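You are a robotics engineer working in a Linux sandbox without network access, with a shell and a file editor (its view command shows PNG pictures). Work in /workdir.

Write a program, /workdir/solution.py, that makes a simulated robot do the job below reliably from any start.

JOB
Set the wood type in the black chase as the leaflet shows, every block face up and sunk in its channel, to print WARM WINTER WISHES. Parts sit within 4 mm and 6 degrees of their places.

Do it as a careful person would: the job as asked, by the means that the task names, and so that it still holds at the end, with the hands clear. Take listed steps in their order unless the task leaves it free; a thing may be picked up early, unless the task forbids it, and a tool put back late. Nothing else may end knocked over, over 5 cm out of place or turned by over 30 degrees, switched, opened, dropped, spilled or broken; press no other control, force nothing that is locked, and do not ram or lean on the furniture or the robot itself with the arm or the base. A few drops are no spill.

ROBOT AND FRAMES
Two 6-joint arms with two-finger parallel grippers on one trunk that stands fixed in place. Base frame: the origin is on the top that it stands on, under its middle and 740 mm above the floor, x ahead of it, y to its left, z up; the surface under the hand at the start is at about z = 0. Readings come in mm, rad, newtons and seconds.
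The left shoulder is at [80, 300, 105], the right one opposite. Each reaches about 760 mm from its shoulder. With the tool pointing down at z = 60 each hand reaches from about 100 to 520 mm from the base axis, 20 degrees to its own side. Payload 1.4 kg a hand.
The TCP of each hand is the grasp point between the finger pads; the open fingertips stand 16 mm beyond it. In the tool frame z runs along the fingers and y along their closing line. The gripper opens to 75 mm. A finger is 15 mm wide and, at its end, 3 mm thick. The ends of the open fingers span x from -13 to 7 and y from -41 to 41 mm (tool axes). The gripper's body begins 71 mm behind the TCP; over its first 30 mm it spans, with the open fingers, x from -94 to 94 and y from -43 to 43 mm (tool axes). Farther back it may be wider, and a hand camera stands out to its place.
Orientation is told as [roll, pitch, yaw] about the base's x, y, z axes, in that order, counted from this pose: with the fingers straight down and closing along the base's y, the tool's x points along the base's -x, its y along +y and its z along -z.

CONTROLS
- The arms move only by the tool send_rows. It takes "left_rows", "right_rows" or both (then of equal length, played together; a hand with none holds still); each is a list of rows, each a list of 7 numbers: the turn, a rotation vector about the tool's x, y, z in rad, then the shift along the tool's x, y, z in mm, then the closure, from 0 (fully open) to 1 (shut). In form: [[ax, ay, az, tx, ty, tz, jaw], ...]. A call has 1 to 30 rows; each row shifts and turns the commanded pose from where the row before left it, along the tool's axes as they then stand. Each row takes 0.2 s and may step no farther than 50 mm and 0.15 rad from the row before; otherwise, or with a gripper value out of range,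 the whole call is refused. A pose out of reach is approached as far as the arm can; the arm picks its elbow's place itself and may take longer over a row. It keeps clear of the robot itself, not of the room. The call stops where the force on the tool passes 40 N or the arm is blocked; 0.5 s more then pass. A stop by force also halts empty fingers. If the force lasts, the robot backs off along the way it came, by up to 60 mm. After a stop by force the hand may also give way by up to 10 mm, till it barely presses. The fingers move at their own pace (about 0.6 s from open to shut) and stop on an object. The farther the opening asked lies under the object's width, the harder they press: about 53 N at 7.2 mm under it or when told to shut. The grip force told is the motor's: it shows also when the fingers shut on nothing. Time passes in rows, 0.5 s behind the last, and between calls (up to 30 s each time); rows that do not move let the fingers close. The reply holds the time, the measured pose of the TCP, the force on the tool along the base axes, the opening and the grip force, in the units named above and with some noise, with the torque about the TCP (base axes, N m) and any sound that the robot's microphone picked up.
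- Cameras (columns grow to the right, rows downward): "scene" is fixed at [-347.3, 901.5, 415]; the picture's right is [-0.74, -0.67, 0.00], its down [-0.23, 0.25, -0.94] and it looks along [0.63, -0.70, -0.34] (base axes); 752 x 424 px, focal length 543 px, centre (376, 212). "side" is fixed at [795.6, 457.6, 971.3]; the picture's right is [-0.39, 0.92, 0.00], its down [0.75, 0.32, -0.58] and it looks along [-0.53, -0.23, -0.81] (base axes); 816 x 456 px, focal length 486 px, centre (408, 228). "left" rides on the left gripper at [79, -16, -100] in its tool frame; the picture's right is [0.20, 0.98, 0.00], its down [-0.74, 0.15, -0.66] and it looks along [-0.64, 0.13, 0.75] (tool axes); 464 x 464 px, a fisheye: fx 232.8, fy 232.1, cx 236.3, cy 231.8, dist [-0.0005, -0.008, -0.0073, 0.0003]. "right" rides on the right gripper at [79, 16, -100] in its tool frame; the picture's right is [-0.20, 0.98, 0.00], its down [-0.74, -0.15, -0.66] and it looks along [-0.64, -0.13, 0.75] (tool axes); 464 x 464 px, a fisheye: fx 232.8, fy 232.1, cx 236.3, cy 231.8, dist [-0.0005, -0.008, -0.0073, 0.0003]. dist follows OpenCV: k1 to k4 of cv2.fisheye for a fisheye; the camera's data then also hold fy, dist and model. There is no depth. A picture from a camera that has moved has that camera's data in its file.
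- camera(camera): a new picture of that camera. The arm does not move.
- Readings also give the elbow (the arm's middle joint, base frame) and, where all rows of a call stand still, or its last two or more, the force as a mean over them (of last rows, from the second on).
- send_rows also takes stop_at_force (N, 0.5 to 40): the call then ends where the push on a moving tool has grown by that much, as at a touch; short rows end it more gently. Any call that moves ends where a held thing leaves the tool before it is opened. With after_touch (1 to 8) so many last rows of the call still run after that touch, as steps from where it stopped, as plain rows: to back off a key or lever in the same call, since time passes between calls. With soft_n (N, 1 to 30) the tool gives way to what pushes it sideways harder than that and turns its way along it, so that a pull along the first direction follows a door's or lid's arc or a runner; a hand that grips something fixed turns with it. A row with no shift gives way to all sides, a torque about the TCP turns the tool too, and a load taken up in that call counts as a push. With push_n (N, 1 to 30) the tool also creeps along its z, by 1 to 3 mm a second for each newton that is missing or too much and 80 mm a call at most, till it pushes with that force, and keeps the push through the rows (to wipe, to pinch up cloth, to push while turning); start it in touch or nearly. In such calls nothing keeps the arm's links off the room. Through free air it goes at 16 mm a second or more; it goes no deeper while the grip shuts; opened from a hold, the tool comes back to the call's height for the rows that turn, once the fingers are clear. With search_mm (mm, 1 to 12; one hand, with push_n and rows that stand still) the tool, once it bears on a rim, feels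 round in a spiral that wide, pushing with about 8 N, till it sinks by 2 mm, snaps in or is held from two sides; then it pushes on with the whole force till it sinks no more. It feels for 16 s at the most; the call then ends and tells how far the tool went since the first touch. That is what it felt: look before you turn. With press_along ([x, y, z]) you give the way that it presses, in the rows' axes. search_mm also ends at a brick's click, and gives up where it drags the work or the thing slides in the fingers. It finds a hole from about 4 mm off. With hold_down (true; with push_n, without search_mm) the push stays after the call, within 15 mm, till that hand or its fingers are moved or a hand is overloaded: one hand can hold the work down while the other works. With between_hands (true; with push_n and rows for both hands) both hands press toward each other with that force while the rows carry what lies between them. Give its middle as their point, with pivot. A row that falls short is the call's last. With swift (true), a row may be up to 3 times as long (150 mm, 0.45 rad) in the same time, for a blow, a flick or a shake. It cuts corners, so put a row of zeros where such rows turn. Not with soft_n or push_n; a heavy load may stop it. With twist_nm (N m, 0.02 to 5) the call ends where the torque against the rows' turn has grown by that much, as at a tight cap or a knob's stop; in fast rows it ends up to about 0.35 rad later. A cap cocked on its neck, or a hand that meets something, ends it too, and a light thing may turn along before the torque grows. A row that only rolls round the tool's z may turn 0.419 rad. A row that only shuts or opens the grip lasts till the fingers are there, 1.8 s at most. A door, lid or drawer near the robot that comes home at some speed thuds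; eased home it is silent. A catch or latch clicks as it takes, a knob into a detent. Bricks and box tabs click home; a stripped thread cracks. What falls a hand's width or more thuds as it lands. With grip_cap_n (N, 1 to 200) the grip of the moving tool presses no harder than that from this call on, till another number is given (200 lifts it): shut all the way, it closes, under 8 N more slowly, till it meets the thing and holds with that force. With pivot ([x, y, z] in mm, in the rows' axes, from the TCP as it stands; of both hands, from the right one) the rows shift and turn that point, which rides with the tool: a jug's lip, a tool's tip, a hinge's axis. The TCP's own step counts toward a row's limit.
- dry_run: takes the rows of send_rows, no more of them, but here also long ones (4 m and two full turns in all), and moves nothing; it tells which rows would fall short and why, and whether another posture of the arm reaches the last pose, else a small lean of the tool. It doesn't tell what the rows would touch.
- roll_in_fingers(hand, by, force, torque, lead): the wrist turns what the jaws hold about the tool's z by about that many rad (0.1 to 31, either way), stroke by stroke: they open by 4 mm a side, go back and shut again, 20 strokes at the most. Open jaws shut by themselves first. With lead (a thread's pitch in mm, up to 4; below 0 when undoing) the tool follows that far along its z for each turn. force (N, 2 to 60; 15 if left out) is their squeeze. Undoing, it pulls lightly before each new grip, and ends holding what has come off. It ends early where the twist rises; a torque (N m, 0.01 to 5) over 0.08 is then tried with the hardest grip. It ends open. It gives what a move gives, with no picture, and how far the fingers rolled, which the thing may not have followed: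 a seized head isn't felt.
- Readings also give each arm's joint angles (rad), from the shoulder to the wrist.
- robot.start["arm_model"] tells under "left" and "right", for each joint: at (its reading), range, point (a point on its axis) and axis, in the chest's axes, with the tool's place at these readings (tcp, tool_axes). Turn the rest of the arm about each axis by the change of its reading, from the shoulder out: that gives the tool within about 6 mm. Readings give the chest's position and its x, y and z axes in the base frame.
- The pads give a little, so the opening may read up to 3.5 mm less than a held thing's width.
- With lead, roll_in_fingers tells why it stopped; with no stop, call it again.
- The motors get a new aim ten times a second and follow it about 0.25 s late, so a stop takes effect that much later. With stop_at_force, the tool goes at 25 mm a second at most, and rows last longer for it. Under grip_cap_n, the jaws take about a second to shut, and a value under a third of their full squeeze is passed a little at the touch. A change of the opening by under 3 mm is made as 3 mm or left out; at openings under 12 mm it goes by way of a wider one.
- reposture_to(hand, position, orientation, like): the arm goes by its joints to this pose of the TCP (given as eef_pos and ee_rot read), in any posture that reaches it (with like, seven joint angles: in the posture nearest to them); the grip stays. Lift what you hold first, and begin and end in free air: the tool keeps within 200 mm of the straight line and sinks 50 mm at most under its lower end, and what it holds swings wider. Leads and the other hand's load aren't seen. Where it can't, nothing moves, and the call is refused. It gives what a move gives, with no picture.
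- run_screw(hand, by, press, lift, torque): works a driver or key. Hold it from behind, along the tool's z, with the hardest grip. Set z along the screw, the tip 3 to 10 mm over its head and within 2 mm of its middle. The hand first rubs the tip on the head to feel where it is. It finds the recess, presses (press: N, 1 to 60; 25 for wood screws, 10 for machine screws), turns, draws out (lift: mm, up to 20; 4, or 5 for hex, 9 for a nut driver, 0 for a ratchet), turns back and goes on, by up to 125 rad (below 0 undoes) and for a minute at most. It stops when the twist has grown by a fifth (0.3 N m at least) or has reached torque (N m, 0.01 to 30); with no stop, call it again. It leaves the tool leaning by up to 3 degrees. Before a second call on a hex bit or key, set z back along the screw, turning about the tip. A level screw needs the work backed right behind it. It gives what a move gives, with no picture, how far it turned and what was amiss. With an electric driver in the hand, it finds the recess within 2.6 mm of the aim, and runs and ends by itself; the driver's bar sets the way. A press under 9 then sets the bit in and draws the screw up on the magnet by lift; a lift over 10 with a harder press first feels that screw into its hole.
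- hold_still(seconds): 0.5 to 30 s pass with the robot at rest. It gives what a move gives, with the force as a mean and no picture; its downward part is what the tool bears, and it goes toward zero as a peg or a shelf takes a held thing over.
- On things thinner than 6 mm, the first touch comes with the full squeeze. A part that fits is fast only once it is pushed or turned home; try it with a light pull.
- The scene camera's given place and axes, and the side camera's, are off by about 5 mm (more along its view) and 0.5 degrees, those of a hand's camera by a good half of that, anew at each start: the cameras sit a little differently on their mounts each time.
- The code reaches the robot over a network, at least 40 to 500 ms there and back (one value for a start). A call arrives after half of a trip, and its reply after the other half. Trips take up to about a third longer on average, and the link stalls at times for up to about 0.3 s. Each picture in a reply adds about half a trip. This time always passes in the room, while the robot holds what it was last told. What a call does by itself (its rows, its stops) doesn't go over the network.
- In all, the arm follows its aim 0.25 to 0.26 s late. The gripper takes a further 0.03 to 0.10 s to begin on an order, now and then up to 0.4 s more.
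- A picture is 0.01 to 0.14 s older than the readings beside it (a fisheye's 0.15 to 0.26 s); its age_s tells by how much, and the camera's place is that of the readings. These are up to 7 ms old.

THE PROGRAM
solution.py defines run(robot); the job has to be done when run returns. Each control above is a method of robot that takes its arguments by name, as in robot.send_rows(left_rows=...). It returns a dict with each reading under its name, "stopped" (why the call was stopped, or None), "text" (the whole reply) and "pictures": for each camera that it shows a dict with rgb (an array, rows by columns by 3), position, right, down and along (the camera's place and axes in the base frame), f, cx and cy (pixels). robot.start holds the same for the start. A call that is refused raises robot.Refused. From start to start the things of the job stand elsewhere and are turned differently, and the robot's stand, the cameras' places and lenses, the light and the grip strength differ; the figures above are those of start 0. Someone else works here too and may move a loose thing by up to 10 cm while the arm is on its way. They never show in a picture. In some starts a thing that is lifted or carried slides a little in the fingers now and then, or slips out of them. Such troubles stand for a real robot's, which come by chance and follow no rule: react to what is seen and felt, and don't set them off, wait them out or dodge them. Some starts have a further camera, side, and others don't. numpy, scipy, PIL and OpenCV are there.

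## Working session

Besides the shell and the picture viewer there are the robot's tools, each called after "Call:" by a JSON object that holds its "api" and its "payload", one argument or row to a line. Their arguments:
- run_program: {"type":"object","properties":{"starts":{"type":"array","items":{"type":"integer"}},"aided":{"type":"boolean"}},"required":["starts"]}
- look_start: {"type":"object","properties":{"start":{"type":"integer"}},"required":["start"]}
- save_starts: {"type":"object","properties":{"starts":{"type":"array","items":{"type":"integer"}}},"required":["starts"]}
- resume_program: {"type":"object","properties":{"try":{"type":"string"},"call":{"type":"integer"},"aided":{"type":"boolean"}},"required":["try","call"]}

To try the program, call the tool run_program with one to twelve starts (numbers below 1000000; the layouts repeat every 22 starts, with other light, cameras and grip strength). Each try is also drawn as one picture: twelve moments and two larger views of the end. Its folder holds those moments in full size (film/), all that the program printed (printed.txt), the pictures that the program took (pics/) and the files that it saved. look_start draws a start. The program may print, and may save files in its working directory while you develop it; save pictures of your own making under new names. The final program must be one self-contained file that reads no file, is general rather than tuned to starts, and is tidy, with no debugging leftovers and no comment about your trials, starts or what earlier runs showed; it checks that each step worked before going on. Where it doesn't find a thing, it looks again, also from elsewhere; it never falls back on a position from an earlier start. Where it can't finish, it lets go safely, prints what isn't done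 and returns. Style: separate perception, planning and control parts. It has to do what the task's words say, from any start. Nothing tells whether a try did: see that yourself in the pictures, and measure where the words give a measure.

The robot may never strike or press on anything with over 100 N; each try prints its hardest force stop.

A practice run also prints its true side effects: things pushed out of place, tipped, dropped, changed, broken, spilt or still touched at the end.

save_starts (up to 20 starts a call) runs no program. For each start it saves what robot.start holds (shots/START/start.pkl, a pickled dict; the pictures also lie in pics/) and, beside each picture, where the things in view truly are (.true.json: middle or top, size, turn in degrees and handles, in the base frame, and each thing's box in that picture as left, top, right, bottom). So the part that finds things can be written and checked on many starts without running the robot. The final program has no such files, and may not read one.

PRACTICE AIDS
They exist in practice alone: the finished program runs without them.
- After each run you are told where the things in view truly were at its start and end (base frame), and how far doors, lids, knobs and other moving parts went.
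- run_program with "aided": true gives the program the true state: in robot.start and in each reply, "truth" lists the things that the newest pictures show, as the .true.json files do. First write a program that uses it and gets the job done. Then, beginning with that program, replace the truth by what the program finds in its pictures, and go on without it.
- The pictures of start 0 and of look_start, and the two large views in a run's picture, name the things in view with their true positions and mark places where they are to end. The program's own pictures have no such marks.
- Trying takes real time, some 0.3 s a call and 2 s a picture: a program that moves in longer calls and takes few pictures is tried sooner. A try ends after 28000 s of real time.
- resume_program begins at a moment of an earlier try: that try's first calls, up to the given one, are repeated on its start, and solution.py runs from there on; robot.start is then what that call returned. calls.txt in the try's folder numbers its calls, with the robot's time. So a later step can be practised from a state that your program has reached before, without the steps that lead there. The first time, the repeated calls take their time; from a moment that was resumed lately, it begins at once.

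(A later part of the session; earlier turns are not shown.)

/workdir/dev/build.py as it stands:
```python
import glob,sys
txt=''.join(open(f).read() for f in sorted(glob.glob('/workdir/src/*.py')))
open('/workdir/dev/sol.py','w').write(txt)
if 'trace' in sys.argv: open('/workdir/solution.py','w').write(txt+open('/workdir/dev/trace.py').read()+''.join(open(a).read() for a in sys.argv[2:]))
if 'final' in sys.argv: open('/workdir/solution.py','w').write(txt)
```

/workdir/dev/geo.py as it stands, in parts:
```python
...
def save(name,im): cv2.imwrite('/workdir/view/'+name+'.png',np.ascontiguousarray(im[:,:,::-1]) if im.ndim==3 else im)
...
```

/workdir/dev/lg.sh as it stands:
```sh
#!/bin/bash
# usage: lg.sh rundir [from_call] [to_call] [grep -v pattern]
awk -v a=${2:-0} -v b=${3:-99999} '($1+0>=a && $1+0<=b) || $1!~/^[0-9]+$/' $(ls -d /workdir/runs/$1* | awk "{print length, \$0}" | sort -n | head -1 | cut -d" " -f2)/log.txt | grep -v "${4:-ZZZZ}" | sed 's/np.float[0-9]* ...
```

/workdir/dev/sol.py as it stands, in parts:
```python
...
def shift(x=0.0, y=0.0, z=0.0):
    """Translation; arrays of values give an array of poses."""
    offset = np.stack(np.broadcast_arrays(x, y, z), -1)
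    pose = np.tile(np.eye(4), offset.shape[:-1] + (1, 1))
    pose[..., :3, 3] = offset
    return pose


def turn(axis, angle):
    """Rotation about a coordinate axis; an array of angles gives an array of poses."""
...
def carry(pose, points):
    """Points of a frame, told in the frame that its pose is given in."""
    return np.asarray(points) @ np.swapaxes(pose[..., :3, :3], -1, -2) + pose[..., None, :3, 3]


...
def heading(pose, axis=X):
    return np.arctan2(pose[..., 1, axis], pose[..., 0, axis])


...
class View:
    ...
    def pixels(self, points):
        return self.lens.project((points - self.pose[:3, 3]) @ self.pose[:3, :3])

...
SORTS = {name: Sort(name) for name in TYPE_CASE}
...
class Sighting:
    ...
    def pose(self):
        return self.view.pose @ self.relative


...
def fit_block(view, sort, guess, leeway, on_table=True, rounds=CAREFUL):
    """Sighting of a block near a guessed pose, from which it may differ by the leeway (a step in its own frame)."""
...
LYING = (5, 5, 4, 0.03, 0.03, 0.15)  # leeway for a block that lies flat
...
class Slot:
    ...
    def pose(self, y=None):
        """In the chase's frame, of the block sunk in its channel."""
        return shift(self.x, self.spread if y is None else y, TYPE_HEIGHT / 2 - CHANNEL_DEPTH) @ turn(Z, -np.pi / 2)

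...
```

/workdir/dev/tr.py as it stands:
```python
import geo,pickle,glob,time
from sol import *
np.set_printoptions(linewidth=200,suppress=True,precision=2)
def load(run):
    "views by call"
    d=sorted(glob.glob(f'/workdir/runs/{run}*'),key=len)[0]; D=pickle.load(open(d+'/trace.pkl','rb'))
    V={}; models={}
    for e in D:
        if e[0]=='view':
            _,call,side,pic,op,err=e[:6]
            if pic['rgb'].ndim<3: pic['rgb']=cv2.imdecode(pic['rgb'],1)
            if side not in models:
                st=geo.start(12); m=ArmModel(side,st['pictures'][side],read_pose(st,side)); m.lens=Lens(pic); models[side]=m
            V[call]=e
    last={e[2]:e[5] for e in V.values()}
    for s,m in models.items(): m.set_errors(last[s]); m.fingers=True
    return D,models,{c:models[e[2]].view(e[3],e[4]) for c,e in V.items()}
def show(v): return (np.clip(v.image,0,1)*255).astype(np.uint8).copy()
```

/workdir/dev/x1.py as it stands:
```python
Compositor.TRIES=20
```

```bash
cd /workdir; cat src/g_search.py
```

```text
# ---- Searching a picture for the chase, the leaflet and blocks ----

def in_sight(view_pose, points, boxes):
    """Whether no box stands between the camera and the points."""
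    free = np.ones(points.shape[:-1], bool)
    for pose, half in boxes:
        local = (points - pose[:3, 3]) @ pose[:3, :3]
        enter, leave = box_crossing(local, (inv(pose) @ view_pose)[:3, 3] - local, -half, half)
        free &= (enter > leave) | (leave < 0) | (enter > 1)
    return free


class Overhead:
    """A picture as if taken from straight above a level plane; rows run along x, columns along y."""

    def __init__(self, view, height, pitch, radius, boxes=()):
        self.view, self.height, self.pitch = view, height, pitch
        steps = np.arange(-radius, radius, pitch)
        self.points = np.stack(np.broadcast_arrays(view.pose[0, 3] + steps[:, None], view.pose[1, 3] + steps, height), -1)
        pixels = view.pixels(self.points)
        self.known = (sample(view.clear, pixels) > 0.99) & (np.hypot(steps[:, None], steps) < radius)
        self.known[self.known] = in_sight(view.pose, self.points[self.known], boxes)
        self.image = sample(blur(view.image, 0.6), pixels) + 0.02
        self.grey = self.bare = self.woody = np.zeros_like(self.known)
        self.contrast = np.zeros_like(self.image)
        grey = self.known & (norm(chroma(self.image) - chroma(np.array(TABLE_GREY)), axis=-1) < 0.06)
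        if grey.sum() > 100:
            table = np.median(self.image[grey], axis=0)
            light = self.image.sum(-1) / table.sum()
            self.woody = self.known & (contrast_to(table * light[..., None], self.image)[..., 1] > 0.2) & (light > 0.3)
            self.grey = (self.known & (norm(chroma(self.image) - chroma(table), axis=-1) < 0.035) & (light > 0.5)
                         & (light < 1.45))
            self.bare = self.grey & (blur(np.float32(self.woody), 8 / pitch) < 0.02)
            weight = np.float32(self.bare)
            light = (blur(weight * light, 25 / pitch) + 0.02) / (blur(weight, 25 / pitch) + 0.02)
            self.contrast = contrast_to(table * light[..., None], self.image) * self.known[..., None]

    def on_table(self, pose, half):
        """Whether the table's grey lies round a box."""
        ring = carry(pose, spaced((half + 16) * [(1, 1, 0), (-1, 1, 0), (-1, -1, 0), (1, -1, 0)], 6, closed=True))
        grey, known = (sample(np.float32(mask), self.cells(ring)).sum() for mask in (self.grey, self.known))
        return grey > 0.55 * known

    def cells(self, points):
        """Column and row of points of the plane."""
        return (points[..., :2] - self.points[0, 0, :2])[..., ::-1] / self.pitch

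    def stencil(self, radius):
        """Offsets, in the plane, of the cells of a square template."""
        cells = int(radius / self.pitch)
        return np.stack(np.meshgrid(*[np.arange(-cells, cells + 1) * self.pitch] * 2, indexing="ij"), -1)


def contrast_to(ground, colours):
    """How much brighter, yellower and redder than the ground colours are."""
    return np.float32((np.divide(colours, ground) - 1) @ np.array([[0.33, 0, 1], [0.33, 1.5, -1], [0.33, -1.5, 0]]))


def search_chase(view):
    """The best sighting of the chase anywhere in a picture, or None."""
    plan = Overhead(view, CHASE_TOP, 3, 480)
    warm, red = np.clip(plan.contrast[..., 1] / 0.5, 0, 1), np.clip(plan.contrast[..., 2] / 0.4 - 1, 0, 1)
    warm = np.float32((warm - 0.3) * plan.known)
    guesses = []
    for angle in np.radians(np.arange(-24, 25, 3)):
        x, y = np.moveaxis(plan.stencil(160) @ turn(Z, angle)[:2, :2], -1, 0)
        inside = (np.abs(x) < CHASE_OUTSIDE[X]) & (np.abs(y) < CHASE_OUTSIDE[Y])
        rails = sum((np.abs(x) > low) & (np.abs(x) < high) for low, high in RAILS) * (np.abs(y) < CHASE_INSIDE[Y])
        mark = (x > RED_MARK[0]) & (x < RED_MARK[1]) & (np.abs(y) < RED_MARK[2])
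        score = (cv2.filter2D(warm, -1, np.float32(rails - 0.3 * inside), borderType=cv2.BORDER_CONSTANT)
                 + cv2.filter2D(red, -1, np.float32(3 * mark), borderType=cv2.BORDER_CONSTANT))
        guesses.append((score.max(), angle, plan.points.reshape(-1, 3)[score.argmax()]))
    _, angle, place = max(guesses, key=lambda guess: guess[0])
    spacing = RAILS[1][0] - RAILS[0][0]
    found = [sight_chase(view, shift(*place) @ turn(Z, angle) @ shift(k * spacing), leeway=(15,) * 3 + (0.07,) * 3,
                         reaches=(14, 12, 9, 6, 4, 3)) for k in (-1, 0, 1)]
    return max((sighting for sighting in found if sighting and sighting.share > 0.4 and sighting.misfit < 0.15),
               key=lambda sighting: sighting.share * (1 - 3 * sighting.misfit), default=None)


def search_leaflet(views, chase):
    """The pose of the leaflet behind the chase, from the white margin at its foot and sides, or None."""
    sheet, rim = turn(Y, LEAFLET_LEAN), 4
    across, up = np.linspace(-0.95, 0.95, 24) * LEAFLET_HALF_WIDTH, np.linspace(6, 110, 12)
    inner = [carry(sheet, [(0, y, rim) for y in across] + [(0, s * (LEAFLET_HALF_WIDTH - rim), z) for s in (1, -1) for z in up])]
    outer = [[(-rim, y, 0) for y in across], carry(sheet, [(0, s * (LEAFLET_HALF_WIDTH + rim), z) for s in (1, -1) for z in up])]
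    points = np.vstack(inner + outer)
    whiteness = [np.float32(np.log(view.image.min(-1) + 0.02)) for view in views]
    best = np.array([CHASE_OUTSIDE[X] + 45, 0, 0])
    for reach in ((45, 80, 0.15), (8, 12, 0.03)):
        trials = best + np.stack(np.meshgrid(*[np.linspace(-r, r, 19) for r in reach]), -1).reshape(-1, 3)
        poses = levelled(chase, 0) @ shift(trials[:, 0], trials[:, 1]) @ turn(Z, trials[:, 2])
        placed = carry(poses, points).reshape(len(trials), 2, -1, 3)
        step, count = 0, 0
        for view, white in zip(views, whiteness):
            pixels = view.pixels(placed)
            seen = sample(view.clear, pixels).min(1) > 0.99
            step = step + seen * np.clip(-np.diff(sample(white, pixels), axis=1)[:, 0] / 0.3, -1, 1)
            count = count + seen
        score = (step / (count + 0.5)).mean(1)
        best = trials[score.argmax()]
    return poses[score.argmax()] if score.max() > 0.4 else None


class LetterStencils:
    """The letters and the star at all headings, as they stand out from the table in an Overhead, at several slants."""

    PITCH, CELLS, REACH = 2.0, 17, 12  # a cell's size; in cells, half a stencil and how far round it is tried
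    HEIGHT, EYE, SLANTS = TYPE_HEIGHT - 1, 200.0, np.array([0.1, 0.35, 0.6, 0.85, 1.1])

    def __init__(self):
        self.kinds = [(sort, angle) for sort in SORTS.values() if not sort.is_border for angle in
                      np.radians(np.arange(0, 180 if sort.name in EITHER_WAY_UP + NEARLY_EITHER_WAY_UP else 360, 12))]
        self.stencils = [np.array([self.draw(sort, angle, slant).ravel() for sort, angle in self.kinds])
                         for slant in self.SLANTS]

    def project(self, points):
        return points[..., 1::-1] * (self.EYE / self.PITCH) / -points[..., 2:]

    def draw(self, sort, angle, slant):
        pose = shift(slant * self.EYE, 0, TYPE_HEIGHT / 2 - self.HEIGHT - self.EYE) @ turn(Z, angle)
        corner = np.array([0, slant * (self.EYE - self.HEIGHT / 2) / self.PITCH]) - self.CELLS
        cover = blur(sort.draw(self, pose, corner, np.full(2, 2 * self.CELLS + 1)), 0.7)
        stencil = cover @ contrast_to(TABLE_GREY, sort.colours) * 0.8
        return stencil - stencil.mean((0, 1)) * (1, 0, 0)

    def guesses(self, plan, wanted):
        """For each place that looks like a block, the likeliest poses of each sort."""
        wood, groups = blur(np.float32(plan.woody & wanted), 8 / plan.pitch), []
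        while wood.max() > 0.06 and len(groups) < 30:
            place = plan.points.reshape(-1, 3)[wood.argmax()]
            group = self.guesses_at(plan, place)
            wood[norm(plan.points - place, axis=-1) < 20] = 0
            if group and all(norm((group[0][1] - other[0][1])[:2, 3]) > 15 for other in groups):
                wood[box_distance(plan.points, group[0][1], group[0][0].half) < 22] = 0
                groups.append(group)
        return groups

    def guesses_at(self, plan, place):
        ray = place - plan.view.pose[:3, 3]
        level = np.abs(self.SLANTS - np.hypot(*ray[:2]) / -ray[Z]).argmin()
        frame = shift(*place) @ turn(Z, np.arctan2(ray[Y], ray[X]))
        steps = np.arange(-self.CELLS - self.REACH, self.CELLS + self.REACH + 1) * self.PITCH
        points = carry(frame, np.stack(np.broadcast_arrays(steps[:, None], steps, 0), -1))
        patches = np.lib.stride_tricks.sliding_window_view(sample(plan.contrast, plan.cells(points)),
                                                           (2 * self.CELLS + 1,) * 2 + (3,))
        stencils = np.float32(self.stencils[level])
        score = 2 * patches.reshape(-1, stencils.shape[1]) @ stencils.T - (stencils ** 2).sum(1)
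        if score.max() < 2:
            return []
        middles = points[self.CELLS:-self.CELLS, self.CELLS:-self.CELLS].reshape(-1, 3)
        middles = middles + frame[:3, X] * self.SLANTS[level] * self.HEIGHT / 2 - (0, 0, self.HEIGHT - TYPE_HEIGHT / 2)
        score[norm(middles - middles[score.max(1).argmax()], axis=1) > 14] = -np.inf
        group = []
        for kind in np.argsort(-score.max(0)):
            sort, angle = self.kinds[kind]
            pose = shift(*middles[score[:, kind].argmax()]) @ turn(Z, heading(frame) + angle)
            tried = [other for other_sort, other in group if other_sort is sort]
            if len(tried) < 2 and all(pose[:3, X] @ other[:3, X] < 0.8 for other in tried):
                group.append((sort, pose))
        return group[:8]


STENCILS = LetterStencils()


def border_guesses(plan, wanted):
    """For each row of green diamonds, the pose of a border."""
    green = (greenness(plan.image) > 0.5) & wanted & plan.known & (blur(np.float32(plan.woody), 2) > 0.03)
    count, labels = cv2.connectedComponents(cv2.dilate(np.uint8(green), np.ones((6, 6))))
    groups = []
    for label in range(1, count):
        points = plan.points[(labels == label) & green][:, :2]
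        if len(points) > 30:
            middle = points.mean(0)
            along = np.linalg.svd(points - middle, full_matrices=False)[2][0]
            phase = np.angle(np.exp(2j * np.pi * ((points - middle) @ along) / DIAMOND_PITCH).sum())
            pose = (shift(*middle + along * phase / (2 * np.pi) * DIAMOND_PITCH, TYPE_HEIGHT / 2)
                    @ turn(Z, np.arctan2(along[1], along[0])))
            groups.append([(SORTS["="], count_diamonds(plan.view, pose)[0])])
    return groups


def count_diamonds(view, pose):
    """A border's pose moved by whole diamonds to where its row ends, and whether an end shows."""
    places, shifts = np.arange(-12, 13), np.array(sorted(range(-6, 7), key=abs))
    points = carry(pose, [(place * DIAMOND_PITCH, 0, TYPE_HEIGHT / 2) for place in places])
    steep = (points - view.pose[:3, 3]) @ -pose[:3, Z] > 0.45 * norm(points - view.pose[:3, 3], axis=1)
    present = (greenness(sample(blur(view.image, 1), view.pixels(points))) - 0.5) * view.shows(points) * steep
    score = np.where(np.abs(places - shifts[:, None]) <= 5, 1, -1) @ present - 0.03 * np.abs(shifts)
    return pose @ shift(shifts[score.argmax()] * DIAMOND_PITCH), np.diff(np.sort(score)[-2:])[0] > 0.6


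FINE_FIT, GOOD_FIT, POOR_FIT, SHADED_FIT = 0.1, 0.15, 0.22, 0.28
LYING = (5, 5, 4, 0.03, 0.03, 0.15)  # leeway for a block that lies flat


def identify(view, guesses, on_table=True):
    """The sighting that fits best of these sorts and poses, or None, and whether it leaves no doubt of the sort."""
    found = []
    for rounds, keep in (((2.0, 1.5, 1.0), 4), ((0.7, 0), 4)):
        found = [fit_block(view, sort, pose, LYING, on_table, rounds) for sort, pose in guesses]
        found = sorted((sighting for sighting in found if sighting), key=lambda sighting: sighting.misfit)[:keep]
        guesses = [(sighting.sort, sighting.pose) for sighting in found]
    if not found or found[0].misfit > 1.5 * POOR_FIT:
        return None, False
    best = sight_block(view, found[0].sort, found[0].pose, on_table)
    if best is None:
        return None, False
    rival = min((other.misfit for other in found if other.sort is not best.sort), default=1)
    enough = count_diamonds(view, best.pose)[1] if best.sort.is_border else best.share > 0.7
    return best, best.misfit < GOOD_FIT and enough and rival > 1.25 * best.misfit


def verify_block(view, sort, guess):
    """Sighting of a block of this sort on the table, at or near a guessed pose, or None; and whether another lies there."""
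    found = sight_block(view, sort, guess)
    if sort.is_border or (found and found.misfit < FINE_FIT):
        return found, False
    plan = Overhead(view, STENCILS.HEIGHT, 2, 1.3 * (view.pose[2, 3] - STENCILS.HEIGHT))
    rival, sure = identify(view, STENCILS.guesses_at(plan, np.r_[guess[:2, 3], STENCILS.HEIGHT]))
    if rival is None or (found and not sure and rival.misfit > 0.8 * found.misfit):
        return found, False
    if rival.sort is sort and norm((rival.pose - guess)[:2, 3]) < 25:
        return rival, False
    supplanted = rival.sort is not sort and box_distance(guess[:3, 3], rival.pose, rival.sort.half) < 0 and (sure or found)
    return None if supplanted else found, bool(supplanted)


def sight_block(view, sort, guess, on_table=True, leeway=LYING):
    """Sighting of a block of this sort near a guessed pose, the right way up if that is a close call, or None."""
    found = fit_block(view, sort, guess, leeway, on_table)
    if found and sort.is_border:
        found = fit_block(view, sort, count_diamonds(view, found.pose)[0], leeway, on_table, (0.7, 0, 0))
    if found and on_table and sort.name in NEARLY_EITHER_WAY_UP:
        other = fit_block(view, sort, found.pose @ turn(Z, np.pi), leeway, on_table, (0.7, 0, 0))
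        found = other if other and other.misfit < 0.97 * found.misfit else found
    return found if found and found.misfit < (POOR_FIT if on_table else SHADED_FIT) and found.share > 0.3 else None


def sight_loosely(view, sort, guess, leeway, slips):
    """Sighting of a block off the table, or None.

    It is taken to lean as guessed, unless another lean, or a slip by one of these steps, fits clearly better.
    """
    steady = sight_block(view, sort, guess, False, np.multiply(leeway, (1, 1, 1, 0.04, 0.04, 1)))
    poses = [guess]
    if steady is None or steady.misfit > GOOD_FIT:
        trials = [fit_block(view, sort, guess @ to_pose(np.array(slip, float)), leeway, False, CAREFUL[:6]) for slip in slips]
        poses += [trial.pose for trial in sorted(filter(None, trials), key=lambda trial: trial.misfit)[:2]]
    found = [steady] + [sight_block(view, sort, pose, False, leeway) for pose in poses]
    return min(filter(None, found), key=lambda trial: trial.misfit * (0.85 if trial is steady else 1), default=None)


def halfway_in_depth(sighting, expected):
    """A sighted pose, moved a little toward the expected one along the line of sight, which a picture tells least well."""
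    ray = (sighting.pose - sighting.view.pose)[:3, 3] / norm(sighting.relative[:3, 3])
    return shift(*ray * np.clip((expected - sighting.pose)[:3, 3] @ ray / 2, -2, 2)) @ sighting.pose
```

```bash
cd /workdir/dev; python3 build.py trace x1.py
```

```text
(no output)
```

Call:
{"api": "run_program", "payload": {
  "starts": [41,59,61,69,75,34],
  "aided": true
}}

```text
start 41: the program ran to its end; ended at 1229 s after 833 calls; force stops 0; side effects: none; picture: runs/027_start41/film.png
truly, at the start (base frame, mm): diamond border block middle [509.0, 320.0, 12.0], turned -32.0 degrees; diamond border block middle [606.0, -321.0, 12.0], turned -62.0 degrees; star block middle [156.0, -136.0, 12.0], turned -134.0 degrees; letter w block middle [311.0, -346.0, 12.0], turned -148.0 degrees; letter a block middle [274.0, -439.0, 12.0], turned 51.0 degrees; letter r block middle [435.0, 194.0, 12.0], turned -177.0 degrees; letter m block middle [221.0, 327.0, 12.0], turned 29.0 degrees; star block middle [479.0, -262.0, 12.0], turned 78.0 degrees; letter w block middle [192.0, 181.0, 12.0], turned -150.0 degrees; letter i block middle [169.0, -408.0, 12.0], turned -163.0 degrees; letter n block middle [381.0, -289.0, 12.0], turned -145.0 degrees; letter t block middle [289.0, -238.0, 12.0], turned 132.0 degrees; letter e block middle [134.0, -67.0, 12.0], turned -14.0 degrees; letter r block middle [85.0, 123.0, 12.0], turned -36.0 degrees; letter w block middle [364.0, 181.0, 12.0], turned -60.0 degrees; letter i block middle [374.0, 277.0, 12.0], turned 163.0 degrees
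truly, at the end (base frame, mm): diamond border block middle [437.0, -31.0, 15.0], turned -90.0 degrees; diamond border block middle [233.0, -31.0, 15.0], turned 90.0 degrees; star block middle [390.0, -115.0, 15.0], turned -90.0 degrees; letter w block middle [390.0, -82.0, 15.0], turned -90.0 degrees; letter a block middle [390.0, -45.0, 15.0], turned -90.0 degrees; letter r block middle [335.0, 46.0, 15.0], turned -90.0 degrees; letter m block middle [391.0, 23.0, 15.0], turned -90.0 degrees; star block middle [390.0, 55.0, 15.0], turned -90.0 degrees; letter w block middle [335.0, -99.0, 15.0], turned -90.0 degrees; letter i block middle [334.0, -69.0, 15.0], turned -90.0 degrees; letter n block middle [335.0, -44.0, 15.0], turned -90.0 degrees; letter t block middle [335.0, -9.0, 15.0], turned -90.0 degrees; letter e block middle [335.0, 18.0, 15.0], turned -90.0 degrees; letter r block middle [390.0, -12.0, 15.0], turned -91.0 degrees; letter w block middle [280.0, -92.0, 15.0], turned -90.0 degrees; letter i block middle [279.0, -62.0, 15.0], turned 90.0 degrees
near border: the block does not go in; trying again
The form is set.

start 59: the program ran to its end; ended at 1216 s after 927 calls; force stops 0; side effects: none; picture: runs/027_start59/film.png
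truly, at the start (base frame, mm): diamond border block middle [472.0, 538.0, 12.0], turned -120.0 degrees; diamond border block middle [431.0, -98.0, 12.0], turned -88.0 degrees; star block middle [233.0, -211.0, 12.0], turned -85.0 degrees; letter w block middle [377.0, 36.0, 12.0], turned -72.0 degrees; letter a block middle [105.0, 97.0, 12.0], turned 63.0 degrees; letter r block middle [306.0, 524.0, 12.0], turned 157.0 degrees; letter m block middle [322.0, 458.0, 12.0], turned -82.0 degrees; star block middle [287.0, -12.0, 12.0], turned 175.0 degrees; letter w block middle [266.0, 638.0, 12.0], turned -165.0 degrees; letter i block middle [219.0, -62.0, 12.0], turned 152.0 degrees; letter n block middle [293.0, 71.0, 12.0], turned -101.0 degrees; letter t block middle [201.0, 40.0, 12.0], turned 67.0 degrees; letter e block middle [217.0, 462.0, 12.0], turned -27.0 degrees; letter r block middle [137.0, 576.0, 12.0], turned 91.0 degrees; letter w block middle [324.0, 388.0, 12.0], turned 31.0 degrees; letter i block middle [153.0, 205.0, 12.0], turned -58.0 degrees
truly, at the end (base frame, mm): diamond border block middle [437.0, 219.0, 15.0], turned 90.0 degrees; diamond border block middle [233.0, 219.0, 15.0], turned 90.0 degrees; star block middle [390.0, 305.0, 15.0], turned -90.0 degrees; letter w block middle [335.0, 151.0, 15.0], turned -90.0 degrees; letter a block middle [390.0, 205.0, 15.0], turned -90.0 degrees; letter r block middle [334.0, 296.0, 15.0], turned -90.0 degrees; letter m block middle [390.0, 273.0, 15.0], turned -90.0 degrees; star block middle [390.0, 135.0, 15.0], turned 90.0 degrees; letter w block middle [279.0, 158.0, 15.0], turned -90.0 degrees; letter i block middle [335.0, 181.0, 15.0], turned 90.0 degrees; letter n block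 middle [335.0, 206.0, 15.0], turned -90.0 degrees; letter t block middle [335.0, 241.0, 15.0], turned -90.0 degrees; letter e block middle [335.0, 268.0, 15.0], turned -90.0 degrees; letter r block middle [390.0, 238.0, 15.0], turned -90.0 degrees; letter w block middle [390.0, 168.0, 15.0], turned -90.0 degrees; letter i block middle [280.0, 188.0, 15.0], turned -90.0 degrees
near border: the block does not sit in its place; trying again
The form is set.

start 61: the program ran to its end; ended at 1252 s after 838 calls; force stops 0; side effects: none; picture: runs/027_start61/film.png
truly, at the start (base frame, mm): diamond border block middle [544.0, 314.0, 12.0], turned 159.0 degrees; diamond border block middle [466.0, -359.0, 12.0], turned -79.0 degrees; star block middle [198.0, -394.0, 12.0], turned -33.0 degrees; letter w block middle [373.0, -371.0, 12.0], turned -66.0 degrees; letter a block middle [306.0, -133.0, 12.0], turned 172.0 degrees; letter r block middle [274.0, 303.0, 12.0], turned 177.0 degrees; letter m block middle [182.0, 258.0, 12.0], turned -105.0 degrees; star block middle [120.0, -171.0, 12.0], turned -64.0 degrees; letter w block middle [394.0, 288.0, 12.0], turned 100.0 degrees; letter i block middle [246.0, -273.0, 12.0], turned 97.0 degrees; letter n block middle [149.0, -302.0, 12.0], turned -127.0 degrees; letter t block middle [324.0, -224.0, 12.0], turned -68.0 degrees; letter e block middle [86.0, 105.0, 12.0], turned 53.0 degrees; letter r block middle [148.0, 123.0, 12.0], turned -178.0 degrees; letter w block middle [366.0, 443.0, 12.0], turned -145.0 degrees; letter i block middle [182.0, 347.0, 12.0], turned 106.0 degrees
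truly, at the end (base frame, mm): diamond border block middle [437.0, 19.0, 15.0], turned 90.0 degrees; diamond border block middle [233.0, 21.0, 15.0], turned 90.0 degrees; star block middle [390.0, -65.0, 15.0], turned 90.0 degrees; letter w block middle [335.0, -49.0, 15.0], turned -90.0 degrees; letter a block middle [390.0, 5.0, 15.0], turned -90.0 degrees; letter r block middle [335.0, 96.0, 15.0], turned -90.0 degrees; letter m block middle [391.0, 73.0, 15.0], turned -90.0 degrees; star block middle [391.0, 105.0, 15.0], turned -90.0 degrees; letter w block middle [390.0, -32.0, 15.0], turned -90.0 degrees; letter i block middle [334.0, -19.0, 15.0], turned -90.0 degrees; letter n block middle [335.0, 6.0, 15.0], turned -90.0 degrees; letter t block middle [334.0, 41.0, 15.0], turned -90.0 degrees; letter e block middle [279.0, 64.0, 15.0], turned -90.0 degrees; letter r block middle [390.0, 38.0, 15.0], turned -90.0 degrees; letter w block middle [280.0, -42.0, 15.0], turned -90.0 degrees; letter i block middle [280.0, -12.0, 15.0], turned -90.0 degrees
The form is set.

start 69: the program ran to its end; ended at 1248 s after 846 calls; force stops 0; side effects: none; picture: runs/027_start69/film.png
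truly, at the start (base frame, mm): diamond border block middle [408.0, 126.0, 12.0], turned -4.0 degrees; diamond border block middle [520.0, -508.0, 12.0], turned 105.0 degrees; star block middle [67.0, -443.0, 12.0], turned 20.0 degrees; letter w block middle [272.0, -385.0, 12.0], turned 116.0 degrees; letter a block middle [164.0, -376.0, 12.0], turned 120.0 degrees; letter r block middle [157.0, -120.0, 12.0], turned -126.0 degrees; letter m block middle [219.0, 67.0, 12.0], turned 127.0 degrees; star block middle [332.0, -517.0, 12.0], turned -122.0 degrees; letter w block middle [186.0, 145.0, 12.0], turned 5.0 degrees; letter i block middle [351.0, -361.0, 12.0], turned 115.0 degrees; letter n block middle [143.0, -267.0, 12.0], turned 163.0 degrees; letter t block middle [303.0, -450.0, 12.0], turned -125.0 degrees; letter e block middle [195.0, 219.0, 12.0], turned -81.0 degrees; letter r block middle [223.0, -15.0, 12.0], turned -70.0 degrees; letter w block middle [461.0, 29.0, 12.0], turned -175.0 degrees; letter i block middle [85.0, -70.0, 12.0], turned 170.0 degrees
truly, at the end (base frame, mm): diamond border block middle [233.0, -181.0, 15.0], turned -90.0 degrees; diamond border block middle [437.0, -181.0, 15.0], turned -90.0 degrees; star block middle [391.0, -95.0, 15.0], turned -90.0 degrees; letter w block middle [391.0, -232.0, 15.0], turned -90.0 degrees; letter a block middle [390.0, -195.0, 15.0], turned -90.0 degrees; letter r block middle [391.0, -162.0, 15.0], turned -90.0 degrees; letter m block middle [390.0, -127.0, 15.0], turned -90.0 degrees; star block middle [390.0, -265.0, 15.0], turned -90.0 degrees; letter w block middle [335.0, -249.0, 15.0], turned -90.0 degrees; letter i block middle [335.0, -219.0, 15.0], turned -90.0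 degrees; letter n block middle [335.0, -194.0, 15.0], turned -90.0 degrees; letter t block middle [336.0, -159.0, 15.0], turned -91.0 degrees; letter e block middle [280.0, -136.0, 15.0], turned -90.0 degrees; letter r block middle [335.0, -104.0, 15.0], turned -90.0 degrees; letter w block middle [280.0, -242.0, 15.0], turned -90.0 degrees; letter i block middle [280.0, -212.0, 15.0], turned 90.0 degrees
The form is set.

start 75: the program ran to its end; ended at 1355 s after 888 calls; force stops 0; side effects: none; picture: runs/027_start75/film.png
truly, at the start (base frame, mm): diamond border block middle [399.0, 46.0, 12.0], turned 101.0 degrees; diamond border block middle [436.0, -498.0, 12.0], turned -87.0 degrees; star block middle [385.0, -392.0, 12.0], turned -135.0 degrees; letter w block middle [228.0, -649.0, 12.0], turned 103.0 degrees; letter a block middle [221.0, -444.0, 12.0], turned -54.0 degrees; letter r block middle [535.0, 121.0, 12.0], turned 78.0 degrees; letter m block middle [147.0, -95.0, 12.0], turned 160.0 degrees; star block middle [237.0, -386.0, 12.0], turned -121.0 degrees; letter w block middle [432.0, 214.0, 12.0], turned -152.0 degrees; letter i block middle [114.0, -504.0, 12.0], turned -178.0 degrees; letter n block middle [300.0, -548.0, 12.0], turned -132.0 degrees; letter t block middle [374.0, -588.0, 12.0], turned -39.0 degrees; letter e block middle [349.0, 193.0, 12.0], turned 126.0 degrees; letter r block middle [262.0, 17.0, 12.0], turned -1.0 degrees; letter w block middle [108.0, -21.0, 12.0], turned 125.0 degrees; letter i block middle [548.0, 69.0, 12.0], turned 98.0 degrees
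truly, at the end (base frame, mm): diamond border block middle [233.0, -181.0, 15.0], turned 90.0 degrees; diamond border block middle [437.0, -181.0, 15.0], turned 90.0 degrees; star block middle [391.0, -95.0, 15.0], turned -90.0 degrees; letter w block middle [391.0, -232.0, 15.0], turned -90.0 degrees; letter a block middle [391.0, -195.0, 15.0], turned -90.0 degrees; letter r block middle [335.0, -104.0, 15.0], turned -90.0 degrees; letter m block middle [391.0, -127.0, 15.0], turned -90.0 degrees; star block middle [390.0, -265.0, 15.0], turned 90.0 degrees; letter w block middle [279.0, -242.0, 15.0], turned -90.0 degrees; letter i block middle [334.0, -219.0, 15.0], turned 90.0 degrees; letter n block middle [335.0, -194.0, 15.0], turned -90.0 degrees; letter t block middle [335.0, -159.0, 15.0], turned -90.0 degrees; letter e block middle [335.0, -132.0, 15.0], turned -90.0 degrees; letter r block middle [391.0, -162.0, 15.0], turned -90.0 degrees; letter w block middle [335.0, -249.0, 15.0], turned -90.0 degrees; letter i block middle [280.0, -212.0, 15.0], turned -90.0 degrees
W of WINTER: the right arm would come too near the robot itself; trying again
W of WINTER: the right arm stopped short: out of reach; trying again
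The form is set.

start 34: the program ran to its end; ended at 838 s after 557 calls; force stops 0; side effects: none; picture: runs/027_start34/film.png
truly, at the start (base frame, mm): diamond border block middle [438.0, 278.0, 12.0], turned -90.0 degrees; diamond border block middle [523.0, -298.0, 12.0], turned 139.0 degrees; star block middle [444.0, -405.0, 12.0], turned -120.0 degrees; letter w block middle [297.0, -332.0, 12.0], turned 1.0 degrees; letter a block middle [229.0, -202.0, 12.0], turned -134.0 degrees; letter r block middle [609.0, 291.0, 12.0], turned 86.0 degrees; letter m block middle [169.0, 40.0, 12.0], turned -86.0 degrees; star block middle [100.0, -68.0, 12.0], turned 110.0 degrees; letter w block middle [372.0, 424.0, 12.0], turned 36.0 degrees; letter i block middle [356.0, -176.0, 12.0], turned 134.0 degrees; letter n block middle [105.0, 9.0, 12.0], turned 76.0 degrees; letter t block middle [167.0, -88.0, 12.0], turned -97.0 degrees; letter e block middle [320.0, 171.0, 12.0], turned 79.0 degrees; letter r block middle [155.0, 225.0, 12.0], turned 133.0 degrees; letter w block middle [217.0, 334.0, 12.0], turned 98.0 degrees; letter i block middle [220.0, 178.0, 12.0], turned 24.0 degrees
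truly, at the end (base frame, mm): diamond border block middle [437.0, 19.0, 15.0], turned -90.0 degrees; diamond border block middle [232.0, 19.0, 15.0], turned -90.0 degrees; star block middle [390.0, -65.0, 15.0], turned 90.0 degrees; letter w block middle [297.0, -332.0, 12.0], turned 1.0 degrees; letter a block middle [390.0, 5.0, 15.0], turned -90.0 degrees; letter r block middle [609.0, 291.0, 12.0], turned 86.0 degrees; letter m block middle [391.0, 73.0, 15.0], turned -90.0 degrees; star block middle [391.0, 105.0, 15.0], turned 90.0 degrees; letter w block middle [335.0, -49.0, 15.0], turned -90.0 degrees; letter i block middle [334.0, -19.0, 15.0], turned -90.0 degrees; letter n block middle [334.0, 6.0, 15.0], turned -90.0 degrees; letter t block middle [335.0, 38.0, 15.0], turned -90.0 degrees; letter e block middle [335.0, 65.0, 15.0], turned -90.0 degrees; letter r block middle [390.0, 38.0, 15.0], turned -90.0 degrees; letter w block middle [390.0, -32.0, 15.0], turned -90.0 degrees; letter i block middle [220.0, 178.0, 12.0], turned 24.0 degrees
Not done: the R of WINTER could not be set. Still open: R of WINTER, W of WISHES, I of WISHES, S of WISHES, H of WISHES, E of WISHES, S of WISHES.
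```

```bash
cd /workdir/dev; for s in 41 59 61 69 75 34; do echo == $s; W=200 ./lg.sh 027_start$s 0 9999 "study\|TEXT\|open\|sight" | grep "SETBACK\|LOSE\|STOP\|DRY\|HUNT\|ANEW\|END\|FALLEN\|PROOF " | head -20; done; W=220 ./lg.sh 027_start34 520 560 "TEXT\|open"
```

```text
== 41
 71 131.3 LOSE = (518.7 325.6 11.5 | 0.0 0.0 -31.5)
 175 282.4 SETBACK <run_path>.Jammed: the block does not go in
 830 1223.0 PROOF True
 833 1228.5 END cpu 83 pics 107 rss 294
== 59
 181 263.2 SETBACK <run_path>.Setback: the block does not sit in its place
 325 462.2 LOSE M (305.3 462.4 11.5 | 0.0 0.0 -81.5)
 925 1212.6 PROOF True
 927 1216.2 END cpu 106 pics 119 rss 310
== 61
 836 1247.9 PROOF True
 838 1252.3 END cpu 86 pics 113 rss 304
== 69
 145 263.4 LOSE W (265.7 -386.5 11.5 | 0.0 0.0 116.4)
 167 289.2 HUNT [ 269. -390. 22.] missing W
 844 1245.3 PROOF True
 846 1248.3 END cpu 229 pics 107 rss 363
== 75
 331 501.0 DRY right hand would fall short: row 2, 3 (row 2: the arm would meet the robot's body; short by 3.0 mm and 0.0 rad; no clear posture reaches the last pose from here; it does with the tool t
 331 501.0 SETBACK <run_path>.Blocked: the right arm would come too near the robot itself
 342 513.6 STOP None time_s: 513.6 left_eef_pos: [206.9, 266.1, 83.6] left_ee_rot: [0.002, 0.007, -0.988] left_force: [-0.7, -0.6, -0.4] left_ft_torque: [0.01, 0.02, 0.0] left_gripper_width: 75.0 left
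 342 513.6 SETBACK <run_path>.Setback: the right arm stopped short: out of reach
 625 938.5 LOSE W (436.9 209.2 11.5 | 0.0 0.0 -152.6)
 886 1350.8 PROOF True
 888 1354.9 END cpu 189 pics 112 rss 317
== 34
 441 686.6 LOSE R (605.0 298.6 11.5 | 0.0 0.0 87.0)
 441 686.6 HUNT [596. 289. 22.] missing R
 447 696.0 LOSE R (604.6 302.7 11.5 | 0.0 0.0 87.5)
 447 696.0 HUNT [596. 309. 22.] missing R
 453 703.6 LOSE R (604.6 303.3 11.5 | 0.0 0.0 87.3)
 453 703.6 HUNT [596. 309. 22.] missing R
 459 711.2 LOSE R (604.3 303.6 11.5 | 0.0 0.0 87.5)
 459 711.2 HUNT [596. 309. 22.] missing R
 465 718.8 LOSE R (604.4 303.4 11.5 | 0.0 0.0 87.3)
 465 718.8 HUNT [596. 309. 22.] missing R
 471 726.4 LOSE R (604.5 303.6 11.5 | 0.0 0.0 87.5)
 471 726.4 HUNT [596. 309. 22.] missing R
 477 734.0 LOSE R (604.5 303.6 11.5 | 0.0 0.0 87.4)
 477 734.0 HUNT [596. 309. 22.] missing R
 483 741.5 LOSE R (604.3 303.3 11.5 | 0.0 0.0 87.5)
 483 741.5 HUNT [596. 309. 22.] missing R
 489 749.0 LOSE R (604.6 303.4 11.5 | 0.0 0.0 87.1)
 489 749.0 HUNT [596. 309. 22.] missing R
 495 756.6 LOSE R (604.6 303.2 11.5 | 0.0 0.0 87.3)
 495 756.6 HUNT [596. 309. 22.] missing R
 521 790.4 mv l 6 [576. 375. 101.] err [-1.8 1.3 -2.5] [ 4 2 5 2 -4 3] F [4.2, 0.4, 0.2] w 75.0 
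 522 790.4 study SITNMAE=W**HIR=SEWWR missing doubt 361
 522 790.4 PLAN R of WINTER ('left', 'regrip', (11.1), '(604.8 303.3 11.5 | 0.0 0.0 87.0)', '->', '(338.6 201.1 11.5 | 0.0 0.0 0.0)', 'grip', '(0.8 3.5 17.9 | -160.9 8.1 159.9)')
 524 794.4 mv l 6 [601. 305. 64.] err [ 0.1 0.7 -0.2] [ 1 -2 4 -4 0 -1] F [-7.7, -0.6, -1.3] w 75.0 
 525 794.4 sight R None
 525 794.4 LOSE R (604.8 303.3 11.5 | 0.0 0.0 87.0)
 525 794.4 study SITNMAE=W**HIR=SEWW missing R doubt 408
 525 794.4 SEARCH AGAIN
 525 794.4 HUNT [596. 309. 22.] missing R
 527 798.0 mv l 6 [575. 375. 102.] err [-3. 0.7 -1.5] [ 3 -6 15 0 -1 0] F [7.2, 1.2, 1.4] w 75.0 
 528 798.0 study SITNMAE=W**HIR=SEWWR missing doubt 361
 528 798.0 PLAN R of WINTER ('left', 'regrip', (11.1), '(604.8 303.5 11.5 | 0.0 0.0 87.4)', '->', '(338.6 201.1 11.5 | 0.0 0.0 0.0)', 'grip', '(0.8 3.5 17.9 | -160.9 8.1 159.9)')
 530 801.9 mv l 6 [602. 306. 66.] err [1.1 2. 1.7] [ 4 -7 9 -12 -1 1] F [-7.7, 0.0, -1.6] w 75.0 
 531 801.9 sight R None
 531 801.9 LOSE R (604.8 303.5 11.5 | 0.0 0.0 87.4)
 531 801.9 study SITNMAE=W**HIR=SEWW missing R doubt 406
 531 801.9 SEARCH AGAIN
 531 801.9 HUNT [596. 309. 22.] missing R
 533 805.6 mv l 6 [574. 374. 104.] err [-4.2 0.2 -0.3] [ 2 -14 23 -3 -1 4] F [-1.9, -1.4, -1.3] w 75.0 
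 534 805.6 study SITNMAE=W**HIR=SEWWR missing doubt 362
 534 805.6 PLAN R of WINTER ('left', 'regrip', (11.1), '(604.3 303.3 11.5 | 0.0 0.0 87.6)', '->', '(338.6 201.1 11.5 | 0.0 0.0 0.0)', 'grip', '(0.8 3.5 17.9 | -160.9 8.1 159.9)')
 536 809.5 mv l 6 [602. 306. 64.] err [ 1. 1.7 -0.1] [ 3 -1 4 -8 1 -3] F [-7.8, 0.1, -2.0] w 75.0 
 537 809.5 sight R None
 537 809.5 LOSE R (604.3 303.3 11.5 | 0.0 0.0 87.6)
 537 809.5 study SITNMAE=W**HIR=SEWW missing R doubt 407
 537 809.5 SEARCH AGAIN
 537 809.5 HUNT [596. 309. 22.] missing R
 539 813.2 mv l 6 [575. 374. 103.] err [-2.9 0.2 -1.3] [ 3 -2 6 7 -4 3] F [7.3, 1.9, 1.8] w 75.0 
 540 813.2 study SITNMAE=W**HIR=SEWWR missing doubt 362
 540 813.2 PLAN R of WINTER ('left', 'regrip', (11.1), '(605.0 303.6 11.5 | 0.0 0.0 87.4)', '->', '(338.6 201.1 11.5 | 0.0 0.0 0.0)', 'grip', '(0.8 3.5 17.9 | -160.9 8.1 159.9)')
 542 817.2 mv l 6 [601. 307. 65.] err [-0.9 2.2 1.4] [ 4 -15 24 -15 2 0] F [-4.1, 0.0, 0.5] w 75.0 
 543 817.2 sight R None
 543 817.2 LOSE R (605.0 303.6 11.5 | 0.0 0.0 87.4)
 543 817.2 study SITNMAE=W**HIR=SEWW missing R doubt 406
 543 817.2 SEARCH AGAIN
 543 817.2 HUNT [596. 309. 22.] missing R
 545 820.8 mv l 6 [576. 374. 102.] err [-2. 0.2 -1.7] [ 2 -3 11 -2 -3 4] F [7.3, 1.6, 1.3] w 75.0 
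 546 820.8 study SITNMAE=W**HIR=SEWWR missing doubt 362
 546 820.8 PLAN R of WINTER ('left', 'regrip', (11.1), '(604.6 303.4 11.5 | 0.0 0.0 87.5)', '->', '(338.6 201.1 11.5 | 0.0 0.0 0.0)', 'grip', '(0.8 3.5 17.9 | -160.9 8.1 159.9)')
 548 824.6 mv l 6 [604. 305. 65.] err [2.6 0.8 0.8] [ 2 -1 2 -13 -2 0] F [2.3, 0.8, 1.4] w 75.0 
 549 824.6 sight R None
 549 824.6 LOSE R (604.6 303.4 11.5 | 0.0 0.0 87.5)
 549 824.6 study SITNMAE=W**HIR=SEWW missing R doubt 407
 549 824.6 SEARCH AGAIN
 549 824.6 HUNT [596. 309. 22.] missing R
 551 828.3 mv l 6 [577. 374. 103.] err [-1. -0.6 -1.2] [-1 0 2 3 0 -5] F [9.7, 1.8, 1.9] w 75.0 
 552 828.3 study SITNMAE=W**HIR=SEWWR missing doubt 362
 552 828.3 PLAN R of WINTER ('left', 'regrip', (11.1), '(605.0 303.7 11.5 | 0.0 0.0 87.2)', '->', '(338.6 201.1 11.5 | 0.0 0.0 0.0)', 'grip', '(0.8 3.5 17.9 | -160.9 8.1 159.9)')
 554 832.2 mv l 6 [602. 306. 64.] err [0.4 1.7 0.2] [ 4 -4 9 -9 -3 1] F [-8.2, -0.4, -2.0] w 75.0 
 555 832.2 sight R None
 555 832.2 LOSE R (605.0 303.7 11.5 | 0.0 0.0 87.2)
 555 832.2 study SITNMAE=W**HIR=SEWW missing R doubt 406
 557 838.1 mv l 18 [198. 356. 88.] err [0.1 0.2 0.5] [ 1 0 -2 2 0 2] F [3.1, 1.7, 1.1] w 75.0 
 557 838.1 END cpu 73 pics 100 rss 289
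```

```bash
cd /workdir/dev; cat > b4.py <<'E'
from tr import *
D,M,V=load('027_start34')
T=shift(604.8,303.3,11.5)@turn(Z,np.radians(87))
ims=[]
for c in (522,525):
    v=V[c]; im=cv2.resize(show(v),None,fx=2,fy=2,interpolation=cv2.INTER_CUBIC)
    px=v.pixels(carry(T,SORTS['R'].corners))*2
    for p in px: cv2.circle(im,tuple(np.int32(p)),2,(255,0,0),-1)
    cs,_=cv2.findContours(np.uint8(v.clear>0.5),cv2.RETR_LIST,cv2.CHAIN_APPROX_SIMPLE)
    cv2.polylines(im,[x*2 for x in cs],True,(0,255,0))
    ims.append(im)
    f=fit_block(v,SORTS['R'],T,LYING); print(c,f and (f.misfit,f.share,f.pose[:3,3],np.degrees(heading(f.pose))))
geo.save('a',np.hstack(ims))
E
python3 b4.py
```

```text
522 (np.float64(0.08571782228406528), np.float64(1.0), array([604.37, 302.97,  15.36]), np.float64(87.10935176196452))
525 (np.float64(0.7729034143764426), np.float64(1.0), array([601.78, 295.5 ,  22.02]), np.float64(98.133746854155))
```

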